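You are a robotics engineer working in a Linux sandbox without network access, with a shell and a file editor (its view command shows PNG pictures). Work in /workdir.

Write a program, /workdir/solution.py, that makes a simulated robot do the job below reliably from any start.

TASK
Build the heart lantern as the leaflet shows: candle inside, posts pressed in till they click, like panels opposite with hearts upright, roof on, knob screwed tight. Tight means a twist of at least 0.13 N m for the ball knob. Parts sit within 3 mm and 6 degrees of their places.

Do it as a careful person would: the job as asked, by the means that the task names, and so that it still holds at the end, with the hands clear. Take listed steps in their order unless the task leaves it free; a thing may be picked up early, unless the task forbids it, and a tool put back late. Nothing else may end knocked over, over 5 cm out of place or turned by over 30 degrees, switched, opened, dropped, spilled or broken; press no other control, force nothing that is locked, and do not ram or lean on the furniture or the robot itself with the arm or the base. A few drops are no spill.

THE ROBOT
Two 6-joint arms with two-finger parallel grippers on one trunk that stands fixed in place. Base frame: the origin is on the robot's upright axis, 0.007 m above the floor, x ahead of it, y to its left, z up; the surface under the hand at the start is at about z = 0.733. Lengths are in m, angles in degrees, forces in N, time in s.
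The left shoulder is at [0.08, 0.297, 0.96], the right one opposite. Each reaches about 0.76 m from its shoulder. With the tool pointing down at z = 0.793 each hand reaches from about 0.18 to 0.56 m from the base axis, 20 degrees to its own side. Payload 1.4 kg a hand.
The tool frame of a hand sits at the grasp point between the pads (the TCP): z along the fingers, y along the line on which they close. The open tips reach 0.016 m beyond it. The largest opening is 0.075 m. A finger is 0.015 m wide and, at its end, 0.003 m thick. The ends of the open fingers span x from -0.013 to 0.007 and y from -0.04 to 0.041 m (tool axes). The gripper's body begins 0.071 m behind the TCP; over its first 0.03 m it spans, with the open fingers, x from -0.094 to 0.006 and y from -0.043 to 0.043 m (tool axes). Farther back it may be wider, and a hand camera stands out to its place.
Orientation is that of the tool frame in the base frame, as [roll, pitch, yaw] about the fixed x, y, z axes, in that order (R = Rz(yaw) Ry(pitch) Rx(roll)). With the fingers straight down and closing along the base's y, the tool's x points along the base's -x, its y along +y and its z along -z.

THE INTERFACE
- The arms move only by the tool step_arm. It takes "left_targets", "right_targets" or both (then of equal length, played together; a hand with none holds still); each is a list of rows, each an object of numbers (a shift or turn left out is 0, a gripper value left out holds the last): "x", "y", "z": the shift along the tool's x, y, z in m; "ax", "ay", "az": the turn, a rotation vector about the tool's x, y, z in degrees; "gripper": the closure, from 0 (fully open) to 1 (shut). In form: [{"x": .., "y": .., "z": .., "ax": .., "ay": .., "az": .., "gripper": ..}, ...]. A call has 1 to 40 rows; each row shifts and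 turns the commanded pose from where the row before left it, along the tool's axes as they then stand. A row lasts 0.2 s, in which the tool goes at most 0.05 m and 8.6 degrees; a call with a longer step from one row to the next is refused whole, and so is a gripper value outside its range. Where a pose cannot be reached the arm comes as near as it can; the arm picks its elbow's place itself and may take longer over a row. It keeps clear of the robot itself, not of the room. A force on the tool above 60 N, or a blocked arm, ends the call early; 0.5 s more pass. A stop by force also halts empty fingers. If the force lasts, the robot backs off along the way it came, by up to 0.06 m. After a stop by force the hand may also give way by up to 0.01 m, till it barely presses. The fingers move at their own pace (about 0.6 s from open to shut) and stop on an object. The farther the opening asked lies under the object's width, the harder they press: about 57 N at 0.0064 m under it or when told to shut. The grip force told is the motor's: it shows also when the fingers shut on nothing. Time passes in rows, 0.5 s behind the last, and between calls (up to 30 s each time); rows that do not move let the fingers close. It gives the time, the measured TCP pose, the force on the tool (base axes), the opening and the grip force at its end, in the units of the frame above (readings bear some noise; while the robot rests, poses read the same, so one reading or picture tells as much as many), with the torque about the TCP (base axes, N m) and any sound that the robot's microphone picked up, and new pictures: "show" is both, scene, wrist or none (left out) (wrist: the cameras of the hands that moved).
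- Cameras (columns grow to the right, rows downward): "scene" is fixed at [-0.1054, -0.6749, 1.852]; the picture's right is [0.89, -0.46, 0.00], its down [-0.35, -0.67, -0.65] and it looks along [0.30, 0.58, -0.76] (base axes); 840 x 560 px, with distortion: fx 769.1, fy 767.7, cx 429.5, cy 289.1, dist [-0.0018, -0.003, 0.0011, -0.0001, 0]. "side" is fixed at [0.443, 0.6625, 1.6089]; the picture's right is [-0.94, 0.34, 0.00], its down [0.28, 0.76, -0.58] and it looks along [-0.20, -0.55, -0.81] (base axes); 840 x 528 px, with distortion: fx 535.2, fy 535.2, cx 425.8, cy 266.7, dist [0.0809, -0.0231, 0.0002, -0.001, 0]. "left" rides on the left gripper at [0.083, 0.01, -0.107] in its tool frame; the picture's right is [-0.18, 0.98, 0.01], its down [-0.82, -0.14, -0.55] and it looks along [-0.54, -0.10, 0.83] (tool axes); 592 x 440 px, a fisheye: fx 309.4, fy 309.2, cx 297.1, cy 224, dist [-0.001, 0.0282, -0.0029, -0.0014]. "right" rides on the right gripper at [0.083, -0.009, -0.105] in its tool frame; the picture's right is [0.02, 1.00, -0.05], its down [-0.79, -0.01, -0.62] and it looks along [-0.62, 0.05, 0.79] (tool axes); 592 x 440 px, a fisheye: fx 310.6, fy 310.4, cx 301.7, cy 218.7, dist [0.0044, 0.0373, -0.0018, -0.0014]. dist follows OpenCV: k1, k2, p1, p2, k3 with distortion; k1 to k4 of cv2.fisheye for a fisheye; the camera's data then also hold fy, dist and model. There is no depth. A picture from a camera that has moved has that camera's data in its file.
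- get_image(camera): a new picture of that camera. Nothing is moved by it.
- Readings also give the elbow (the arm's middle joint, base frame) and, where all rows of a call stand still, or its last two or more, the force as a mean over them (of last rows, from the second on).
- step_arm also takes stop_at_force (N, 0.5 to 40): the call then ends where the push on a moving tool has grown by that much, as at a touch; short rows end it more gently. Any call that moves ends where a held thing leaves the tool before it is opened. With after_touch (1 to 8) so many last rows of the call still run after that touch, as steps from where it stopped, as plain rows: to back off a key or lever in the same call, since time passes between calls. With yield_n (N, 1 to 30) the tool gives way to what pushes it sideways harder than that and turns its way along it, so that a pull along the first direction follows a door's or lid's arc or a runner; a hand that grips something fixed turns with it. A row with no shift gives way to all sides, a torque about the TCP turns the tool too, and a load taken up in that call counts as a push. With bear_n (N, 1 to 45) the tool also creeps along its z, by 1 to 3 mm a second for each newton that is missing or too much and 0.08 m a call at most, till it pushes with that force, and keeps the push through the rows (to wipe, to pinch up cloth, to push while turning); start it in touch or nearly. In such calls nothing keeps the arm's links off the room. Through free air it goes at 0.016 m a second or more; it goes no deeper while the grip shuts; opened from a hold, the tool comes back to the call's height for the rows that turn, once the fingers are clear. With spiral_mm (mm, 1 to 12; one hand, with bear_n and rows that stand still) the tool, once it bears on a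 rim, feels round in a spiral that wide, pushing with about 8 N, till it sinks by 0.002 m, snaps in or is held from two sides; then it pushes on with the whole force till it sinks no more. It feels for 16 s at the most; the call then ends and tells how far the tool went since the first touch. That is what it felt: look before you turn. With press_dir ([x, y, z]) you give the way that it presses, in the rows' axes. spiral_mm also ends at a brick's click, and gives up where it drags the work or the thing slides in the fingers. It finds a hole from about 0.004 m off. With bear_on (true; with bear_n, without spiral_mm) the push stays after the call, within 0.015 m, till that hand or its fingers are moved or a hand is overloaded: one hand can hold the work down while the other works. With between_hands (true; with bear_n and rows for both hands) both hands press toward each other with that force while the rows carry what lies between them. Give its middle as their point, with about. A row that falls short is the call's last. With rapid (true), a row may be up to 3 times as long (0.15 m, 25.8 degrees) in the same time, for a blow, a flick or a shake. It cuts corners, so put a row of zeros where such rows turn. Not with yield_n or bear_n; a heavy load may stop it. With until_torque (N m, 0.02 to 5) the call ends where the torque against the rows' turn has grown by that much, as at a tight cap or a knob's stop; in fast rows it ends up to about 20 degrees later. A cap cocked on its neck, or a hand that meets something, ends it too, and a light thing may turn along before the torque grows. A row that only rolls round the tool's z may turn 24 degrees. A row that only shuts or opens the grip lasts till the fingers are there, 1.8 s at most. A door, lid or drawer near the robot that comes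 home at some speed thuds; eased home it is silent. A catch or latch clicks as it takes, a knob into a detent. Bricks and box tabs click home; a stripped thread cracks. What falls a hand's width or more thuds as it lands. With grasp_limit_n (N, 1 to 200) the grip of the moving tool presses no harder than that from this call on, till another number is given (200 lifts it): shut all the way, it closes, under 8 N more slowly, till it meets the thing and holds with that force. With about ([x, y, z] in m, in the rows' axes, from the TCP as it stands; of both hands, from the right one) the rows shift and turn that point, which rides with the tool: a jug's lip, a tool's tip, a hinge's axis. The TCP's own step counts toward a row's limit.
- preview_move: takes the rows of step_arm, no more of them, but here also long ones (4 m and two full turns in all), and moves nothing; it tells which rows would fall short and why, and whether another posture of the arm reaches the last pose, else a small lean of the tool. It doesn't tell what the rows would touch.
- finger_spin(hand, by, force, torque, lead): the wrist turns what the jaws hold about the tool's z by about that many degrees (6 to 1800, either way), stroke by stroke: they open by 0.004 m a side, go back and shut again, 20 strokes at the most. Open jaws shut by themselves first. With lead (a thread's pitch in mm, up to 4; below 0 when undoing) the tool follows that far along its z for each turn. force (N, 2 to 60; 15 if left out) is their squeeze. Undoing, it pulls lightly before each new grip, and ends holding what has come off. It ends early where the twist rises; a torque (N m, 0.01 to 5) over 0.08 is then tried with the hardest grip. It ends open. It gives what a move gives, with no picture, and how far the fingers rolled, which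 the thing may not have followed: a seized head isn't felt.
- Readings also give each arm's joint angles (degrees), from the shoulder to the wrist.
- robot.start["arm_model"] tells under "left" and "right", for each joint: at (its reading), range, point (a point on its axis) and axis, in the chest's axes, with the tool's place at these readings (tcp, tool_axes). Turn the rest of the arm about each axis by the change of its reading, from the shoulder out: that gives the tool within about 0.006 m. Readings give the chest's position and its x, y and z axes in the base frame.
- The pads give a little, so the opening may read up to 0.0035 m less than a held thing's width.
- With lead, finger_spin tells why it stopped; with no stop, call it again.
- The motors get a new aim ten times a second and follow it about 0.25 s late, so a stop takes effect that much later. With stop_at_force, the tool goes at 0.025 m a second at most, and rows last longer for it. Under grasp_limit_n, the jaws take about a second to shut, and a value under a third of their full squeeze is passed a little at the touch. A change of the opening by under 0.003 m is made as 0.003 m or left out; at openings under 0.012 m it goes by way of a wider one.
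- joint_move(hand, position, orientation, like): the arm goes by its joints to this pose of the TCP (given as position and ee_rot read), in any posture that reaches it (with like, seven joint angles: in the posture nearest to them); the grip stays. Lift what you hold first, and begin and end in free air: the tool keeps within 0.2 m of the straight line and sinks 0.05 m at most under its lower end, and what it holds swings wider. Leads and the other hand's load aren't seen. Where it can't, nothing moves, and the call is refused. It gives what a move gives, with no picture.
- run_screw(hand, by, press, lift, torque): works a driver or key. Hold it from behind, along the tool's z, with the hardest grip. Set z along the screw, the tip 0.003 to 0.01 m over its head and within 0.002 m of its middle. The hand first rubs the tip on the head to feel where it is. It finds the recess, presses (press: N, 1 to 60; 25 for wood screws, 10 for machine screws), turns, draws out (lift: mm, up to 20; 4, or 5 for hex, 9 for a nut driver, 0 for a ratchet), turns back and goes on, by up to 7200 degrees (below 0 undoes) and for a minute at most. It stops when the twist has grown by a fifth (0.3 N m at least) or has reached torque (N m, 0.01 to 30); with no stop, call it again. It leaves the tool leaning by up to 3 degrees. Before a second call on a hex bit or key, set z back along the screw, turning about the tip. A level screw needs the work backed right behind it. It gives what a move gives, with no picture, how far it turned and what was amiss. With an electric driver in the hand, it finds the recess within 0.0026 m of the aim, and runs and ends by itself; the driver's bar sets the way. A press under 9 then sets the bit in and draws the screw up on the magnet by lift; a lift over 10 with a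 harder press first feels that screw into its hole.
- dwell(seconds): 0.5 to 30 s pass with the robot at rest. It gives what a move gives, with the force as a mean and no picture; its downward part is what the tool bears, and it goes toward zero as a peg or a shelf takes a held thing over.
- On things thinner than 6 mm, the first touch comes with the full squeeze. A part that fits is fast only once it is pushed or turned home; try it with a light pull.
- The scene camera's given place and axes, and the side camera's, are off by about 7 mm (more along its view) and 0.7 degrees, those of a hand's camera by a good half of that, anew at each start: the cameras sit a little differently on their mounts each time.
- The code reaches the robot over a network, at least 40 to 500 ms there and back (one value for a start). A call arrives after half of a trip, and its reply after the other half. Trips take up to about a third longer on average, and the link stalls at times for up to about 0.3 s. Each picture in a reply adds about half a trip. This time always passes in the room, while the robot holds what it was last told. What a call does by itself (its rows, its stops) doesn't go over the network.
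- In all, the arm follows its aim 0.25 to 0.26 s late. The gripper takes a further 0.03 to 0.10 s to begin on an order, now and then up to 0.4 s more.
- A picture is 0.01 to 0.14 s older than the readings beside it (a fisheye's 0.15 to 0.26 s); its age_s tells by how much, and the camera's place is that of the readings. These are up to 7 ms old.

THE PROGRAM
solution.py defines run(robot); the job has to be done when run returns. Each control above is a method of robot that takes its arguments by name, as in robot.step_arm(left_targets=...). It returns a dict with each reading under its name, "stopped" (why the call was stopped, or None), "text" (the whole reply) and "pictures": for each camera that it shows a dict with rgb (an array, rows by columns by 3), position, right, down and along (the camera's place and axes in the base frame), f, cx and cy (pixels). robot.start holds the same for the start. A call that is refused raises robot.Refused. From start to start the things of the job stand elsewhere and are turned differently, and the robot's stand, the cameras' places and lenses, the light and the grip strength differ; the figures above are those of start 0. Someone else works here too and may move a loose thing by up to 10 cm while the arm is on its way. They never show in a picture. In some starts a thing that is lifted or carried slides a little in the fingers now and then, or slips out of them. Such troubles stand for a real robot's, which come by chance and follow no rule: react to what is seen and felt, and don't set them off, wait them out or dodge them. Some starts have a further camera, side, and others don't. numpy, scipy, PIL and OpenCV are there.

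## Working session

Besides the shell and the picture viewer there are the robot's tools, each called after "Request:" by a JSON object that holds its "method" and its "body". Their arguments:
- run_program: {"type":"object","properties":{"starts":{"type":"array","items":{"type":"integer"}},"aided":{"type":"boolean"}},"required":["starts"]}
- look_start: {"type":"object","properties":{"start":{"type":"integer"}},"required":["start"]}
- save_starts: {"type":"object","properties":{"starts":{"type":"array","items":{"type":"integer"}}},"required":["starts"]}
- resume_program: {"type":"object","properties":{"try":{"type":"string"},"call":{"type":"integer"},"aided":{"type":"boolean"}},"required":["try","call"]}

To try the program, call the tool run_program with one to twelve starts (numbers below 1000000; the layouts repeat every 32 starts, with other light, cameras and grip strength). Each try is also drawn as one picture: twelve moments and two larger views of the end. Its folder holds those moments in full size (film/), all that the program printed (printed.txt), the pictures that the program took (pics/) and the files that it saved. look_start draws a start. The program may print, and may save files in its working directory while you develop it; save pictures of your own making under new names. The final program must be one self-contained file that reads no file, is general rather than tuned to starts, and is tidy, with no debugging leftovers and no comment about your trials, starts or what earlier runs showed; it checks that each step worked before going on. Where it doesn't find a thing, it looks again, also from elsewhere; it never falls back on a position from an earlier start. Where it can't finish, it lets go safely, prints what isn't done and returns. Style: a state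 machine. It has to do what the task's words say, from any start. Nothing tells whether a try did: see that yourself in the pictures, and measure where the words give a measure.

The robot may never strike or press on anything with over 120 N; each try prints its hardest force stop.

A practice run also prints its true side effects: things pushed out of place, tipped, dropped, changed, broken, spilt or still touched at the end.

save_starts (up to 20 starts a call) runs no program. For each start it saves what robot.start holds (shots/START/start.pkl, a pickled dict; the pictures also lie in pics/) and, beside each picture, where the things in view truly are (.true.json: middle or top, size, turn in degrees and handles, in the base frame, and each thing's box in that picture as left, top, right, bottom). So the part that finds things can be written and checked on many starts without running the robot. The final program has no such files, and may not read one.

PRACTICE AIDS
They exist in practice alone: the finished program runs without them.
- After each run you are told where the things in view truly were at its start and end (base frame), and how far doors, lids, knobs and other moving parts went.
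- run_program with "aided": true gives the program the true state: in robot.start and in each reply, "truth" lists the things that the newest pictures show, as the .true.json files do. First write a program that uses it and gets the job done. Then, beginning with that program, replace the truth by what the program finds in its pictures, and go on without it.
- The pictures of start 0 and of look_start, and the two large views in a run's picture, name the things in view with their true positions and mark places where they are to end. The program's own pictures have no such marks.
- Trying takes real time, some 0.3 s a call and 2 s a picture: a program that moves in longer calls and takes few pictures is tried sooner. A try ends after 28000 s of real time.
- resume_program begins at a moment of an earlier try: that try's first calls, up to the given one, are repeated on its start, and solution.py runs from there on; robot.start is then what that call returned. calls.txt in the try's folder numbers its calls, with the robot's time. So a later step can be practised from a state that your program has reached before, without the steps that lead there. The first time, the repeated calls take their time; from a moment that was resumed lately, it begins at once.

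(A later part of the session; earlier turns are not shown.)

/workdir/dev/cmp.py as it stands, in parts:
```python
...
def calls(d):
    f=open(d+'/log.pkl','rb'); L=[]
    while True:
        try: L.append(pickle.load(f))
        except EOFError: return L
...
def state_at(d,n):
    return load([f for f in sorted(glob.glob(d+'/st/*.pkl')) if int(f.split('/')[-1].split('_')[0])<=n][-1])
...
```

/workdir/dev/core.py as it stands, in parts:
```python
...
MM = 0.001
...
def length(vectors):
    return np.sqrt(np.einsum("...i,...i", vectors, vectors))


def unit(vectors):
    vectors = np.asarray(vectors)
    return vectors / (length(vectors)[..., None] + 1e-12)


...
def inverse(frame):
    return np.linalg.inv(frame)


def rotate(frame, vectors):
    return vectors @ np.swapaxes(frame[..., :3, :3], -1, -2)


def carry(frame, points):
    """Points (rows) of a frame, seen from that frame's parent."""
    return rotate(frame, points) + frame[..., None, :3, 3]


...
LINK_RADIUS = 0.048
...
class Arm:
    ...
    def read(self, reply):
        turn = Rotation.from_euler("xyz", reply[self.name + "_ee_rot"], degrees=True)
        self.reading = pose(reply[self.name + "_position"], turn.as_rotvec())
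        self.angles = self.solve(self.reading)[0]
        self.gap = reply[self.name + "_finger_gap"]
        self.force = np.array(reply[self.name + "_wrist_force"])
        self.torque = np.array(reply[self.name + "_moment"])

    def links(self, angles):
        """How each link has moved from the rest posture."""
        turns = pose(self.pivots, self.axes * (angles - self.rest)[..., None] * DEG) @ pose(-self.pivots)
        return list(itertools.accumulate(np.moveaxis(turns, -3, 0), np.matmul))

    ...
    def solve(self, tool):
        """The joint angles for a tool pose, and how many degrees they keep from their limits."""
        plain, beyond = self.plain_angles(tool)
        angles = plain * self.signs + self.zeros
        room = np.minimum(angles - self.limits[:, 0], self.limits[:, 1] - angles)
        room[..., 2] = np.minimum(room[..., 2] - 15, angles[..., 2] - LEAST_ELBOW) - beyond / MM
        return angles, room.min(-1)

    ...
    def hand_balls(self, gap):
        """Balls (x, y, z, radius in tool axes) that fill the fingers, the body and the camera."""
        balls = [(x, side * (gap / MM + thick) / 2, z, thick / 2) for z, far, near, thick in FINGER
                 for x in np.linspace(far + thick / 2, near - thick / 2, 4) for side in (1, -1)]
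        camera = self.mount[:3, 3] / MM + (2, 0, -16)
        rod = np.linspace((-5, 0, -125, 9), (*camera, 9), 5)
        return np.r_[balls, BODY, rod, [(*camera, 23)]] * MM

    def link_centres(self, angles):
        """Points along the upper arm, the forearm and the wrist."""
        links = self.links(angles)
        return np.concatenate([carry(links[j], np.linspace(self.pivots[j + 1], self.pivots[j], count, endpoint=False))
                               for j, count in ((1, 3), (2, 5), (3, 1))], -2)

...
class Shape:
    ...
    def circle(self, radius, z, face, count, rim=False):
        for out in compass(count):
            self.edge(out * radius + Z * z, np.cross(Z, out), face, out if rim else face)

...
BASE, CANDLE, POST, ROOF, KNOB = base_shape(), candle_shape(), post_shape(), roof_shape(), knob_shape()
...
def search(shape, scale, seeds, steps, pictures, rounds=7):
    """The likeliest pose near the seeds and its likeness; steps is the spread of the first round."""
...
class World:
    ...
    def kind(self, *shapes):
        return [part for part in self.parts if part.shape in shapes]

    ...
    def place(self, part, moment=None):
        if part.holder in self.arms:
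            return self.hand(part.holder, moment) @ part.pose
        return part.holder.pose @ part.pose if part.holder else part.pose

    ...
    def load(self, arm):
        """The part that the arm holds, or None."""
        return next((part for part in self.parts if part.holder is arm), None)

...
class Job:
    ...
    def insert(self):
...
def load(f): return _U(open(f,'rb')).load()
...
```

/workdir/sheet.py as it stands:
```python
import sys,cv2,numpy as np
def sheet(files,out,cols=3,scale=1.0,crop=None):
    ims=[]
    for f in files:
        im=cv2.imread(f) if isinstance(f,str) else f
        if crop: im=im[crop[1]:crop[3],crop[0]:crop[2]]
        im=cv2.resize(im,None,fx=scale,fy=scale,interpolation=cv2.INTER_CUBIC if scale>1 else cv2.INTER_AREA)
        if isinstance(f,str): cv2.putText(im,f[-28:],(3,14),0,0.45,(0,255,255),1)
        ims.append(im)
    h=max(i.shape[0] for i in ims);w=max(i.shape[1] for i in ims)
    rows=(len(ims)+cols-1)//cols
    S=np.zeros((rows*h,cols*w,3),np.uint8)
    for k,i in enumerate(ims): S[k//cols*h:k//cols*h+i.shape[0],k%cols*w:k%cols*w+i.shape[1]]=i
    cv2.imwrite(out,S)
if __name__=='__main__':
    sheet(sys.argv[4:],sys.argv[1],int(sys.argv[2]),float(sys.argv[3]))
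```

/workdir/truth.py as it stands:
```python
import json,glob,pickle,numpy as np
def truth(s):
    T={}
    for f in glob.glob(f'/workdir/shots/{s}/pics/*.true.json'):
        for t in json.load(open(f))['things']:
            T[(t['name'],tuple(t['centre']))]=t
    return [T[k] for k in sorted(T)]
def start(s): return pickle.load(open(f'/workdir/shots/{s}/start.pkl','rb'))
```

View /workdir/v/b.jpg

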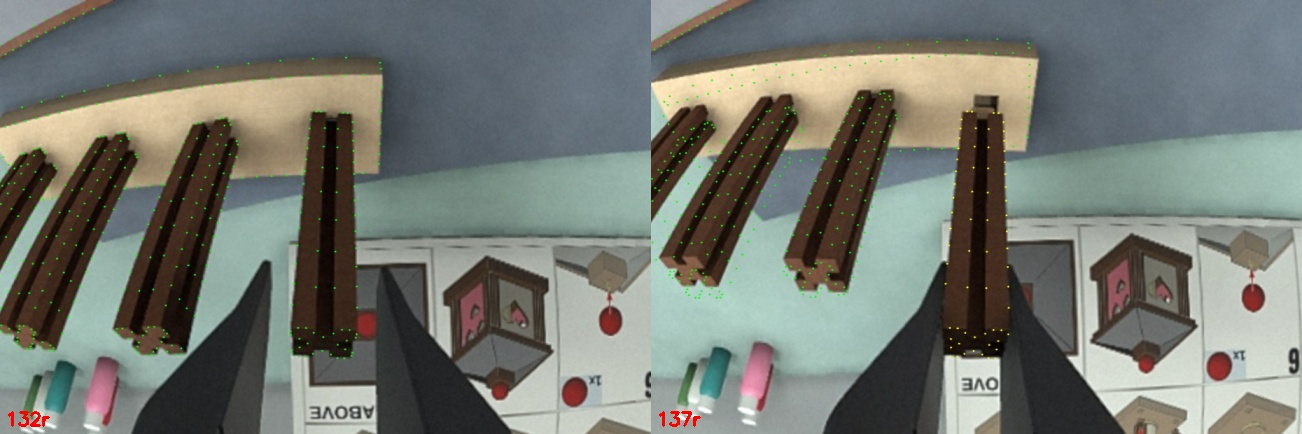

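```bash
cd /workdir && export OMP_NUM_THREADS=1 OPENBLAS_NUM_THREADS=1
cat > /tmp/a.py <<'EOF'
import sys; sys.path.insert(0,'/workdir/dev')
from cmp import *
class R: pass
C=pickle.load(open('v/startcams.pkl','rb')); ims=[]
for s,cam,k in ((0,'scene',1),(0,'side',0),(3,'scene',1),(2,'scene',0)):
    r=R(); r.start=start(s); j=Job(r); p=r.start['pictures'][cam]; a=j.arms[k]
    T=np.eye(4); T[:3,:3]=np.transpose([p['right'],p['down'],p['along']]); T[:3,3]=p['position']
    z=3; im=cv2.resize((255*(p['rgb'][:,:,::-1]/255)**.6).astype(np.uint8),None,fx=z,fy=z,interpolation=cv2.INTER_CUBIC)
    def px(P): Q=carry(inverse(T),P); return (Q[:,:2]/Q[:,2:]*p['f']+(p['cx'],p['cy']))*z,Q[:,2]
    B=a.hand_balls(a.gap)[64:]; Lc=a.link_centres(a.angles)
    for P,rad,col in ((carry(a.reading,B[:,:3]),B[:,3],(0,255,0)),(Lc,np.full(len(Lc),LINK_RADIUS),(0,0,255))):
        uv,d=px(P)
        for u,dd,rr in zip(uv,d,rad): cv2.circle(im,tuple(u.astype(int)),int(rr/dd*p['f']*z),col,1,cv2.LINE_AA); cv2.circle(im,tuple(u.astype(int)),2,col,-1)
    c=px(Lc[-1:])[0][0].astype(int); im=cv2.copyMakeBorder(im,400,400,400,400,0); ims.append(im[c[1]+170:c[1]+670,c[0]+60:c[0]+740])
cv2.imwrite('v/a.jpg',np.vstack([np.hstack(ims[:2]),np.hstack(ims[2:])]))
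d='runs/028_start0'; L=calls(d); j=state_at(d,590); a=j.arms[0]; w=j.world; roof=w.kind(ROOF)[0]
for n in (585,590,594):
    a.read(L[n][2]); Lk=a.links(a.angles)[3]; W=carry(Lk,a.pivots[4:5])[0]; ax=rotate(Lk,-a.axes[4:5])[0]; up=unit(carry(Lk,a.pivots[3:4])[0]-W)
    P=carry(w.place(roof),roof.shape.edges[:,:3]*w.scale*MM); k=length(P-W).argmin(); v=P[k]-W
    print(n,a.force,W,'nearest roof point out/up/side',(v@ax/MM).round(),(v@up/MM).round(),(v@np.cross(up,ax)/MM).round(),(a.solve(a.command)[0]-a.angles).round(1))
EOF
python3 /tmp/a.py
```

```text
585 [2.4 2.2 2.3] [0.28 0.24 0.95] nearest roof point out/up/side -67.0 -39.0 28.0 [ 1.6  1.5  0.9  0.5 -0.1  0.2]
590 [1.9 2.3 2. ] [0.28 0.24 0.95] nearest roof point out/up/side -66.0 -38.0 32.0 [1.3 1.7 0.1 1.5 0.1 0.4]
594 [0.7 2.2 2.7] [0.27 0.24 0.95] nearest roof point out/up/side -68.0 -36.0 29.0 [ 0.7  1.6  0.1  0.2 -0.   0.1]
```

```bash
cd /workdir && wc -l src/*.py && ls . dev runs | head -150
```

```text
   32 src/00_head.py
  110 src/10_geometry.py
  125 src/20_arm.py
  188 src/30_shapes.py
  179 src/40_vision.py
  330 src/50_world.py
  256 src/60_motion.py
  270 src/65_plan.py
  238 src/70_job.py
 1728 total
.:
build.py
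dbg
dev
pics
plotlay.py
runs
sheet.py
shots
solution.py
src
start0
t1.py
t10.py
t11.py
t12.py
t13.py
t14.py
t15.py
t16.py
t17.py
t18.py
t19.py
t2.py
t20.py
t21.py
t22.py
t23.py
t24.py
t3.py
t4.py
t5.py
t6.py
t7.py
t8.py
t9.py
truth.py
v

dev:
__pycache__
ba.py
base.py
brief.py
cmp.py
core.py
ed.py
hook.py
rd.py
show.py
vis0.py
x.py
x1.py
x2.py
x3.py
x4.py

runs:
003_start0
005_start0
006_start23
006_start3
006_start6
006_start8
007_start4
007_start9
008_start2
009_start2
010_start0
010_start29
010_start31
010_start6
010_start7
010_start9
011_start26
012_start26
013_start26
014_start26
015_start26
016_start26
017_start26
018_start26
019_start26
020_start26
021_start26
022_start26
023_start26
024_start26
025_start0
025_start1
025_start2
025_start3
026_start3
027_start3
028_start0
028_start1
028_start3
028_start4
028_start5
029_start5
```

```bash
cd /workdir && cat src/00_head.py src/10_geometry.py src/20_arm.py src/30_shapes.py
```

```text
"""Builds the heart lantern: candle, four posts, four panels, roof and ball knob.

The hand cameras survey the table. Edge models of the parts are fitted to their
pictures, which also measures how far the soft arms lie from their readings.
A state machine (class Job) then fetches each part, lines it up by sight, puts
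it in by feel and looks whether it sits before it goes on to the next.

Lengths are in m, joint angles in degrees and rotation vectors in radians.
A pose is a 4 x 4 matrix; most functions also take stacks of poses.
"""
import contextlib
import copy
import itertools

import cv2
import numpy as np
from scipy.linalg import block_diag
from scipy.sparse.csgraph import dijkstra
from scipy.spatial.transform import Rotation

MM = 0.001
DEG = np.pi / 180
X, Y, Z = np.eye(3)
RANDOM = np.random.default_rng(0)


class Setback(Exception):
    """A step did not work; the text says what was seen or felt."""


class NoWay(Setback):
    """An arm cannot get somewhere through free air, and has not moved."""
# ---------------------------------------------------------------- geometry

def length(vectors):
    return np.sqrt(np.einsum("...i,...i", vectors, vectors))


def unit(vectors):
    vectors = np.asarray(vectors)
    return vectors / (length(vectors)[..., None] + 1e-12)


def pose(place=(0, 0, 0), turn=(0, 0, 0)):
    """The pose with this origin and this rotation vector."""
    place, turn = np.asarray(place, float), np.array(turn, float)
    result = np.zeros(np.broadcast_shapes(place.shape, turn.shape)[:-1] + (4, 4))
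    result[..., :3, :3] = Rotation.from_rotvec(turn.reshape(-1, 3)).as_matrix().reshape(turn.shape + (3,))
    result[..., :3, 3] = place
    result[..., 3, 3] = 1
    return result


def turned(axis, degrees):
    return pose(turn=np.multiply.outer(np.multiply(degrees, DEG), axis))


def raised(frame, height):
    return pose(np.multiply.outer(height, Z)) @ frame


def inverse(frame):
    return np.linalg.inv(frame)


def rotate(frame, vectors):
    return vectors @ np.swapaxes(frame[..., :3, :3], -1, -2)


def carry(frame, points):
    """Points (rows) of a frame, seen from that frame's parent."""
    return rotate(frame, points) + frame[..., None, :3, 3]


def nudged(frame, step):
    """The frame shifted by step[:3] and turned about its origin by step[3:], both in its parent's axes."""
    result = pose(turn=step[..., 3:]) @ frame
    result[..., :3, 3] = frame[..., :3, 3] + step[..., :3]
    return result


def offset(start, end):
    """The step that nudges start to end."""
    turn = end[..., :3, :3] @ np.swapaxes(start[..., :3, :3], -1, -2)
    shift = end[..., :3, 3] - start[..., :3, 3]
    vector = Rotation.from_matrix(turn.reshape(-1, 3, 3)).as_rotvec()
    return np.concatenate([shift, vector.reshape(shift.shape)], -1)


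def lever(pivot):
    """The matrix that makes a step about the origin out of a step about the pivot."""
    matrix = np.eye(6)
    matrix[:3, 3:] = np.cross(np.eye(3), pivot)
    return matrix


def spread(shift_mm, turn_degrees, pivot=(0, 0, 0)):
    """The matrix that makes likely steps out of six standard normal numbers."""
    return lever(pivot) * np.r_[np.ones(3) * shift_mm * MM, np.ones(3) * turn_degrees * DEG]


def pointing(yaw, tilt):
    """A tool that points down, leans by tilt toward the heading yaw, and closes level."""
    return turned(Z, yaw) @ turned(Y, 180 - np.asarray(tilt))


def heading(frame):
    return np.arctan2(frame[..., 1, 0], frame[..., 0, 0]) / DEG


def lean(frame):
    return np.arccos(np.clip(frame[..., 2, 2], -1, 1)) / DEG


def grid(*axes):
    """All combinations of the given values, one to a row."""
    return np.stack(np.meshgrid(*axes, indexing="ij"), -1).reshape(-1, len(axes)).astype(float)


class Box:
    """A solid that hides things and is in the way; pad rounds it off outward."""

    def __init__(self, frame, low, high, pad=0.0):
        self.frame = frame @ pose(np.add(low, high) / 2)
        self.inward = inverse(self.frame)
        self.half = np.abs(np.subtract(high, low)) / 2
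        self.pad = pad

    def distance(self, points):
        outside = np.abs(carry(self.inward, points)) - self.half
        return length(np.maximum(outside, 0)) + np.minimum(outside.max(-1), 0) - self.pad

    def depth(self, eye, rays):
        """How far each ray from the eye runs before it meets the box."""
        origin, rays = carry(self.inward, eye[None]).T, self.inward[:3, :3] @ rays.T + 1e-9
        wall = np.sign(rays) * (self.half[:, None] - 0.2 * MM)
        enter, leave = ((-wall - origin) / rays).max(0), ((wall - origin) / rays).min(0)
        return np.where((enter < leave) & (enter > 0), enter, np.inf)


def free_depth(boxes, eye, rays):
    return np.min([box.depth(eye, rays) for box in boxes], 0)
# ---------------------------------------------------------------- arms

FULL_GAP = 0.075
# A finger's cross sections in tool axes (mm): z, far edge x, near edge x, thickness.
FINGER = np.array([(14.5, -7.5, 6, 3), (7, -13.5, 6, 4), (-2, -20.5, 6.5, 5.5), (-12, -27, 7, 7.5),
                   (-24, -35, 8, 12), (-38, -44, 9, 17), (-54, -54, 10, 22), (-68, -63, 11, 23)])
# Balls that fill the gripper's body and motor (mm): x, y, z, radius.
BODY = np.r_[grid((-72, -44, -16), (-21, 21), (-92,), (25,)), grid((-84, -44, -4), (-33, 0, 33), (-81, -102), (13,)),
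             grid((-44,), (0,), (-135, -170), (32,))]
LINK_RADIUS = 0.048
# What is unknown about an arm: each joint's zero and gain, the wrist's sag and slack under
# load, the shoulder's pose and the tool's pose.
ERROR_MEAN = np.r_[np.zeros(12), 0.4, 0.3, 0.2, 0.04, 0.04, 0, 0, 0, 0, 0, -0.9 * DEG, np.zeros(7)]
ERROR_SIZE = np.r_[0.4, 0.5, 0.7, 2, 1.5, 2, np.full(6, 0.08), np.full(3, 0.4), np.full(3, 0.1),
                   np.diag(spread((8, 2.5, 3), (0.2, 0.5, 0.3))), np.diag(spread(2, (0.3, 0.3, 1.3)))]
STIFFNESS = np.array([80, 80, 80, 10, 10, 10]) * DEG  # N m for each degree that a joint trails its command
LEAST_ELBOW = 40  # an arm that is stretched further strays far from its readings
JOINT_PLAY = np.array([0.12, 0.05, 0.06, 0.1, 0.1, 0.1])


class Arm:
    """One arm: its kinematics, its bulk, its camera, and how it stands now."""

    def __init__(self, name, start):
        model, joints, chest = start["arm_model"][name], [0, 1, 3, 4, 5, 6], np.array(start["chest position"])
        self.name = name
        self.side = 1 if name == "left" else -1
        self.rest = np.array(model["at"])[joints]
        self.limits = np.array(model["range"])[joints]
        self.pivots = np.array(model["point"])[joints] + chest
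        self.axes = unit(np.array(model["axis"])[joints])
        self.tool = pose(model["tcp"] + chest, Rotation.from_matrix(np.transpose(model["tool_axes"])).as_rotvec())
        along = np.linalg.lstsq(self.axes[4:].T, self.pivots[5] - self.pivots[4], rcond=None)[0]
        self.pivots[4:] = self.pivots[4] + along[0] * self.axes[4]
        self.pivots[0, 2] = self.pivots[1, 2]
        self.wrist = carry(inverse(self.tool), self.pivots[4:5])[0]
        self.lengths = length(np.diff(self.pivots[:5], axis=0))
        plain = self.plain_angles(self.tool)[0]
        self.signs = np.sign(self.plain_angles(self.forward(self.rest + 1))[0] - plain)
        self.zeros = self.rest - self.signs * plain
        self.read(start)
        self.command = self.reading
        camera = start["pictures"][name]
        view = Rotation.from_matrix(np.transpose([camera["right"], camera["down"], camera["along"]]))
        self.mount = inverse(self.reading) @ pose(camera["position"], view.as_rotvec())
        self.lens = Lens(camera)
        self.play = np.zeros(6)

    def read(self, reply):
        turn = Rotation.from_euler("xyz", reply[self.name + "_ee_rot"], degrees=True)
        self.reading = pose(reply[self.name + "_position"], turn.as_rotvec())
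        self.angles = self.solve(self.reading)[0]
        self.gap = reply[self.name + "_finger_gap"]
        self.force = np.array(reply[self.name + "_wrist_force"])
        self.torque = np.array(reply[self.name + "_moment"])

    def links(self, angles):
        """How each link has moved from the rest posture."""
        turns = pose(self.pivots, self.axes * (angles - self.rest)[..., None] * DEG) @ pose(-self.pivots)
        return list(itertools.accumulate(np.moveaxis(turns, -3, 0), np.matmul))

    def forward(self, angles):
        return self.links(angles)[-1] @ self.tool

    def plain_angles(self, tool):
        """The joint angles counted from the upright, and how far the wrist lies out of reach."""
        shoulder, upper, fore, hand = self.lengths
        wrist = tool[..., :3, :3] @ self.wrist + tool[..., :3, 3] - self.pivots[0]
        swing = np.arctan2(wrist[..., 1], wrist[..., 0])
        cos, sin = np.cos(swing)[..., None], np.sin(swing)[..., None]
        outward = tool[..., 0, :3] * cos + tool[..., 1, :3] * sin
        across = tool[..., 1, :3] * cos - tool[..., 0, :3] * sin
        pitch = np.arctan2(outward[..., 2], -tool[..., 2, 2])
        out = length(wrist[..., :2]) - shoulder - hand * np.sin(pitch)
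        up = wrist[..., 2] + hand * np.cos(pitch)
        span = np.hypot(out, up)
        bend = np.arccos(np.clip((span ** 2 - upper ** 2 - fore ** 2) / (2 * upper * fore), -1, 1))
        lift = np.arctan2(out, up) - np.arctan2(fore * np.sin(bend), upper + fore * np.cos(bend))
        angles = [swing, lift, bend, np.pi - pitch - lift - bend, np.arcsin(np.clip(across[..., 2], -1, 1)),
                  np.arctan2(across[..., 0], across[..., 1])]
        return np.stack(angles, -1) / DEG, np.maximum(span - upper - fore, 0)

    def solve(self, tool):
        """The joint angles for a tool pose, and how many degrees they keep from their limits."""
        plain, beyond = self.plain_angles(tool)
        angles = plain * self.signs + self.zeros
        room = np.minimum(angles - self.limits[:, 0], self.limits[:, 1] - angles)
        room[..., 2] = np.minimum(room[..., 2] - 15, angles[..., 2] - LEAST_ELBOW) - beyond / MM
        return angles, room.min(-1)

    def true_pose(self, angles, errors, play=0.0):
        """Where the tool is when the joints read these angles."""
        links = self.links(angles)
        weight = carry(links[-1] @ self.tool, np.array([[-0.042, 0, -0.12]]))
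        load = np.concatenate([9.8 * np.cross(weight - carry(links[j], self.pivots[j:j + 1]),
                                              rotate(links[j], self.axes[j:j + 1]))[..., 2] for j in (3, 4, 5)], -1)
        zero, gain, sag, slack, stand, mount = np.split(errors, [6, 12, 15, 18, 24], -1)
        bent = angles + play + zero + gain * (angles - self.rest) / 50
        bent[..., 3:] += sag * load + slack * np.tanh(load / 0.03)
        shoulder = nudged(pose(self.pivots[0]), stand) @ pose(-self.pivots[0])
        return shoulder @ self.forward(bent) @ pose(mount[..., :3], mount[..., 3:])

    def hand_balls(self, gap):
        """Balls (x, y, z, radius in tool axes) that fill the fingers, the body and the camera."""
        balls = [(x, side * (gap / MM + thick) / 2, z, thick / 2) for z, far, near, thick in FINGER
                 for x in np.linspace(far + thick / 2, near - thick / 2, 4) for side in (1, -1)]
        camera = self.mount[:3, 3] / MM + (2, 0, -16)
        rod = np.linspace((-5, 0, -125, 9), (*camera, 9), 5)
        return np.r_[balls, BODY, rod, [(*camera, 23)]] * MM

    def link_centres(self, angles):
        """Points along the upper arm, the forearm and the wrist."""
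        links = self.links(angles)
        return np.concatenate([carry(links[j], np.linspace(self.pivots[j + 1], self.pivots[j], count, endpoint=False))
                               for j, count in ((1, 3), (2, 5), (3, 1))], -2)

    def boxes(self, angles, tool, gap, pad=0.0):
        solids = [((-95, -44, -113), (7, 44, -70)), ((-72, -28, -190), (-16, 28, -113))]
        for (z, far, near, thick), end in zip(FINGER[1::2], np.r_[16, FINGER[1::2, 0]]):
            solids += [((far, side * gap / MM / 2, z), (near, side * (gap / MM / 2 + thick), end)) for side in (1, -1)]
        camera = self.mount[:3, 3] / MM
        solids += [(camera - (14, 15, 31), camera + (17, 15, 1)), ((-16, -10, -132), (camera[0], 10, -120))]
        boxes = [Box(tool, *np.multiply(solid, MM), pad) for solid in solids]
        half = np.full(3, 0.7 * LINK_RADIUS)
        return boxes + [Box(pose(centre), -half, half, pad + 0.2 * LINK_RADIUS) for centre in self.link_centres(angles)]
# ---------------------------------------------------------------- shapes

SIDES = ((X, Y), (Y, -X), (-X, -Y), (-Y, X))
# The kit's measures in mm; each kit is some percent larger or smaller as a whole.
BASE_HALF, BASE_TOP, RING_RADIUS, RING_TOP, SOCKET_SPAN = 68, 24, 27, 31, 50
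TENON, POST_TOP, PANEL_TOP, KNOB_MIDDLE = 12, 132, 117, 12.65
SKIRT, ROOF_TOP, THREAD_TOP, STUD_TOP = 10, 61.5, 67.8, 72


def compass(count):
    return turned(Z, np.arange(count) * 360 / count)[:, :3, 0]


class Shape:
    """What a kind of part looks like, in mm about the middle of its foot.

    edges: rows of point, direction, the normals of two faces, radius and straightness;
        with a radius, the edge is the outline of a cylinder (straight) or a ball about the point.
    patches: for each colour, rows of point and normal.
    core: points that show a colour however the part is turned.
    period: the least turn that leaves it looking the same (0 if it is round); weight: in N.
    """

    def __init__(self, name, period, pad=0, weight=0.2):
        self.name, self.period, self.pad, self.weight = name, period, pad, weight
        self.edges, self.patches, self.core, self.solids = np.zeros((0, 14)), {}, [], []

    def edge(self, point, direction, face, other_face, radius=0, straight=0):
        self.edges = np.vstack([self.edges, np.r_[point, direction, face, other_face, radius, straight]])

    def line(self, start, end, face, other_face, count):
        for point in np.linspace(start, end, count + 2)[1:-1]:
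            self.edge(point, unit(end - start), face, other_face)

    def circle(self, radius, z, face, count, rim=False):
        for out in compass(count):
            self.edge(out * radius + Z * z, np.cross(Z, out), face, out if rim else face)

    def block(self, half_x, half_y, low, high, counts, middle=(0, 0, 0)):
        half = np.array([half_x, half_y, 0])
        for (out, along), count in zip(SIDES, counts[1::-1] * 2):
            first, second = middle + (out - along) * half, middle + (out + along) * half
            self.line(first + Z * high, second + Z * high, Z, out, count)
            self.line(first + Z * low, second + Z * low, -Z, out, count // 2)
            self.line(second + Z * low, second + Z * high, out, along, counts[2])
        self.solids.append((middle - half + Z * low, middle + half + Z * high))

    def patch(self, colour, points, normals):
        rows = np.hstack(np.broadcast_arrays(np.atleast_2d(points), normals))
        self.patches[colour] = np.vstack([self.patches.get(colour, np.zeros((0, 6))), rows])


def base_shape():
    shape = Shape("base", 90, weight=3.1)
    shape.block(BASE_HALF, BASE_HALF, 0, BASE_TOP, (22, 22, 3))
    for out, along in SIDES:
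        socket = (out + along) * SOCKET_SPAN + Z * BASE_TOP
        for u, v in SIDES:
            shape.line(socket + (u - v) * 6.5, socket + (u + v) * 6.5, Z, Z, 2)
        shape.patch("wood", [out * 63 + along * k + Z * BASE_TOP for k in (-30, 0, 30, 63)], Z)
    shape.circle(RING_RADIUS - 3, RING_TOP, Z, 24)
    shape.circle(RING_RADIUS, RING_TOP, Z, 24)
    shape.patch("brass", compass(8) * (RING_RADIUS - 1.5) + Z * RING_TOP, Z)
    shape.core = [("wood", out * 56 + Z * BASE_TOP) for out in compass(8)] + [("wood", Z * BASE_TOP)]
    return shape


def candle_shape():
    shape = Shape("candle", 0, pad=6, weight=0.6)
    shape.circle(22, 56.2, Z, 36, rim=True)
    shape.circle(22, 0, -Z, 36, rim=True)
    for z, way in grid(np.linspace(6, 50, 10), (1, -1)):
        shape.edge(Z * z, Z * way, Z, Z, 22, 1)
    shape.patch("cream", compass(8) * 17 + Z * 56, Z)
    for z in (14, 42):
        shape.patch("cream", compass(8) * 22 + Z * z, compass(8))
    shape.core = [("cream", Z * z) for z in (10, 25)] + [("cream", out * 15 + Z * 48) for out in compass(4)]
    shape.solids = [((-15.5, -15.5, 1), (15.5, 15.5, 55)), ((-3, -3, 55), (3, 3, 78))]
    return shape


def post_shape():
    shape = Shape("post", 90)
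    low, top = Z * TENON, Z * POST_TOP
    for out, along in SIDES:
        shape.line((out + along) * 10 + low, (out + along) * 10 + top, out, along, 14)
        shape.line(out * 4.8 - along * 3 + top, out * 4.8 + along * 3 + top, Z, Z, 1)
        for way in (along, -along):
            lip, corner = out * 10 + way * 3, (out + way) * 10
            shape.line(lip + low, lip + top, out, out, 7)
            shape.line(lip + top, corner + top, Z, out, 2)
            shape.line(lip + low, corner + low, -Z, out, 2)
            shape.line(lip + top, lip - out * 5.2 + top, Z, Z, 1)
            shape.patch("wood", [out * 10 + way * 6 + Z * z for z in (20, 75, 127)], out)
        shape.patch("wood", (out + along) * 6 + top, Z)
    shape.core = [("wood", Z * z) for z in (25, 60, 95, 125)]
    shape.solids = [((-10, -10, TENON), (10, 10, POST_TOP)), ((-6, -6, 0), (6, 6, TENON))]
    return shape


def panel_shape(colour, hearts):
    """hearts: the x and z of each cut-out's tip, and its half width."""
    shape = Shape(colour + " panel", 180)
    shape.block(44, 2, 0, PANEL_TOP, (18, 1, 14))
    for face in (Y, -Y):
        for x, z, half in hearts:
            t = np.outer(np.linspace(0.8, 2.3, half // 4), (1, -1)).reshape(-1, 1) + (0, 0.01)
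            height = 17 + 13 * np.cos(t) - 5 * np.cos(2 * t) - 2 * np.cos(3 * t) - np.cos(4 * t)
            curve = np.stack([x + half * np.sin(t) ** 3, 0 * t, z + half * height / 16], -1) + face * 2
            for point, further in curve:
                shape.edge(point, unit(further - point), face, face)
        shape.patch(colour, np.r_[grid((-36, -12, 12, 36), (0,), (110,)), grid((-36, 36), (0,), (28, 62)),
                                  grid((-24, 0, 24), (0,), (100,))] + face * 2, face)
    shape.patch("wood", grid((-36, -18, 0, 18, 36), (0,), (PANEL_TOP,)), Z)
    shape.core = [("edge", Z * PANEL_TOP), (colour, Z * 106)]
    return shape


def roof_shape():
    shape = Shape("roof", 90, weight=2.1)
    shape.block(70.8, 70.8, SKIRT, 15, (22, 22, 0))
    shape.block(18, 18, 39.7, ROOF_TOP, (6, 6, 3))
    for out, along in SIDES:
        slope = unit(out + 2 * Z)
        shape.line((out - along) * 66, (out + along) * 66, -Z, out, 10)
        shape.line((out - along) * 65 + Z * 15, (out + along) * 65 + Z * 15, slope, slope, 14)
        shape.patch("slate", [out * 52 + along * k + Z * 22 for k in (-40, 0, 40)], slope)
        shape.patch("wood", [out * 68 + along * k + Z * 15 for k in (-35, 35)], Z)
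        shape.patch("wood", (out + along) * 11 + Z * ROOF_TOP, Z)
        shape.core += [("slate", out * 48 + Z * 24), ("wood", out * 11 + Z * 58)]
    shape.solids += [((-half, -half, 15), (half, half, 15 + (65 - half) * 0.52)) for half in (30, 42, 54)]
    shape.solids += [((-66, -66, 0), (66, 66, SKIRT)), ((-1.7, -1.7, ROOF_TOP), (1.7, 1.7, STUD_TOP))]
    for z, way in grid((64, 67, 70), (1, -1)):
        shape.edge(Z * z, Z * way, Z, Z, 2.5, 1)
    return shape


def knob_shape():
    shape = Shape("knob", 0, pad=6)
    ways = unit(np.delete(grid(*[(-1, 0, 1)] * 3), 13, 0))
    for way in ways:
        shape.edge(Z * KNOB_MIDDLE, way, Z, Z, 15)
    shape.patch("red", ways * 12 + Z * KNOB_MIDDLE, ways)
    shape.core = [("red", Z * 9)]
    shape.solids = [((-8, -8, 5), (8, 8, 21))]
    return shape


def post_rack_shape():
    shape = Shape("post rack", 180)
    shape.block(115, 30, 0, 21, (26, 8, 2))
    shape.patch("pine", grid((-108, -60, 0, 60, 108), (-22, 22), (21,)), Z)
    shape.core = [("pine", out * 14 + Z * 21) for out in compass(4)]
    return shape


def panel_rack_shape():
    shape = Shape("panel rack", 180)
    shape.block(100, 55, 0, 8, (20, 12, 0))
    for slot, side in grid((-82.5, -27.5, 27.5, 82.5), (-8, 8)):
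        for out in (X, -X):
            rib = X * (slot + side) + out * 5 + Z * 28
            shape.line(rib - Y * 55, rib + Y * 55, Z, out, 5)
        shape.patch("pine", grid((slot + side,), (-50, 50), (28,)), Z)
        shape.solids.append(((slot + side - 5, -55, 8), (slot + side + 5, 55, 28)))
    shape.core = [("pine", out * 50 + Z * 15) for out in compass(8)]
    return shape


def finger_shape():
    """The outline of the wide open fingers as their own camera sees it, in tool axes."""
    shape = Shape("fingers", 0)
    far = np.c_[(-9.9, -13.4, -17.9, -21.9, -25.8, -29.6, -33.5, -37.4, -41.3), np.zeros(9),
                (11, 7, 2, -4, -10, -16, -22, -28, -34)]
    back = np.c_[np.full(13, 6), (3.1, 3.8, 4.7, 5.5, 6.4, 7.4, 9.7, 12.2, 14.7, 17.2, 19.7, 22.1, 23.2),
                 (12, 8, 3, -2, -7, -12, -18, -24, -30, -36, -42, -48, -54)]
    for outline, side in itertools.product((far, back), (1, -1)):
        points = (outline + Y * FULL_GAP / MM / 2) * (1, side, 1)
        for point, direction in zip(points, unit(np.gradient(points, axis=0))):
            shape.edge(point, direction, X, X)
    return shape


BASE, CANDLE, POST, ROOF, KNOB = base_shape(), candle_shape(), post_shape(), roof_shape(), knob_shape()
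PINK_PANEL = panel_shape("pink", [(-18, 69, 14), (18, 69, 14), (0, 28.5, 14)])
GREY_PANEL = panel_shape("grey", [(0, 30.5, 28)])
PANELS = (PINK_PANEL, GREY_PANEL)
POST_RACK, PANEL_RACK, FINGERS = post_rack_shape(), panel_rack_shape(), finger_shape()
```

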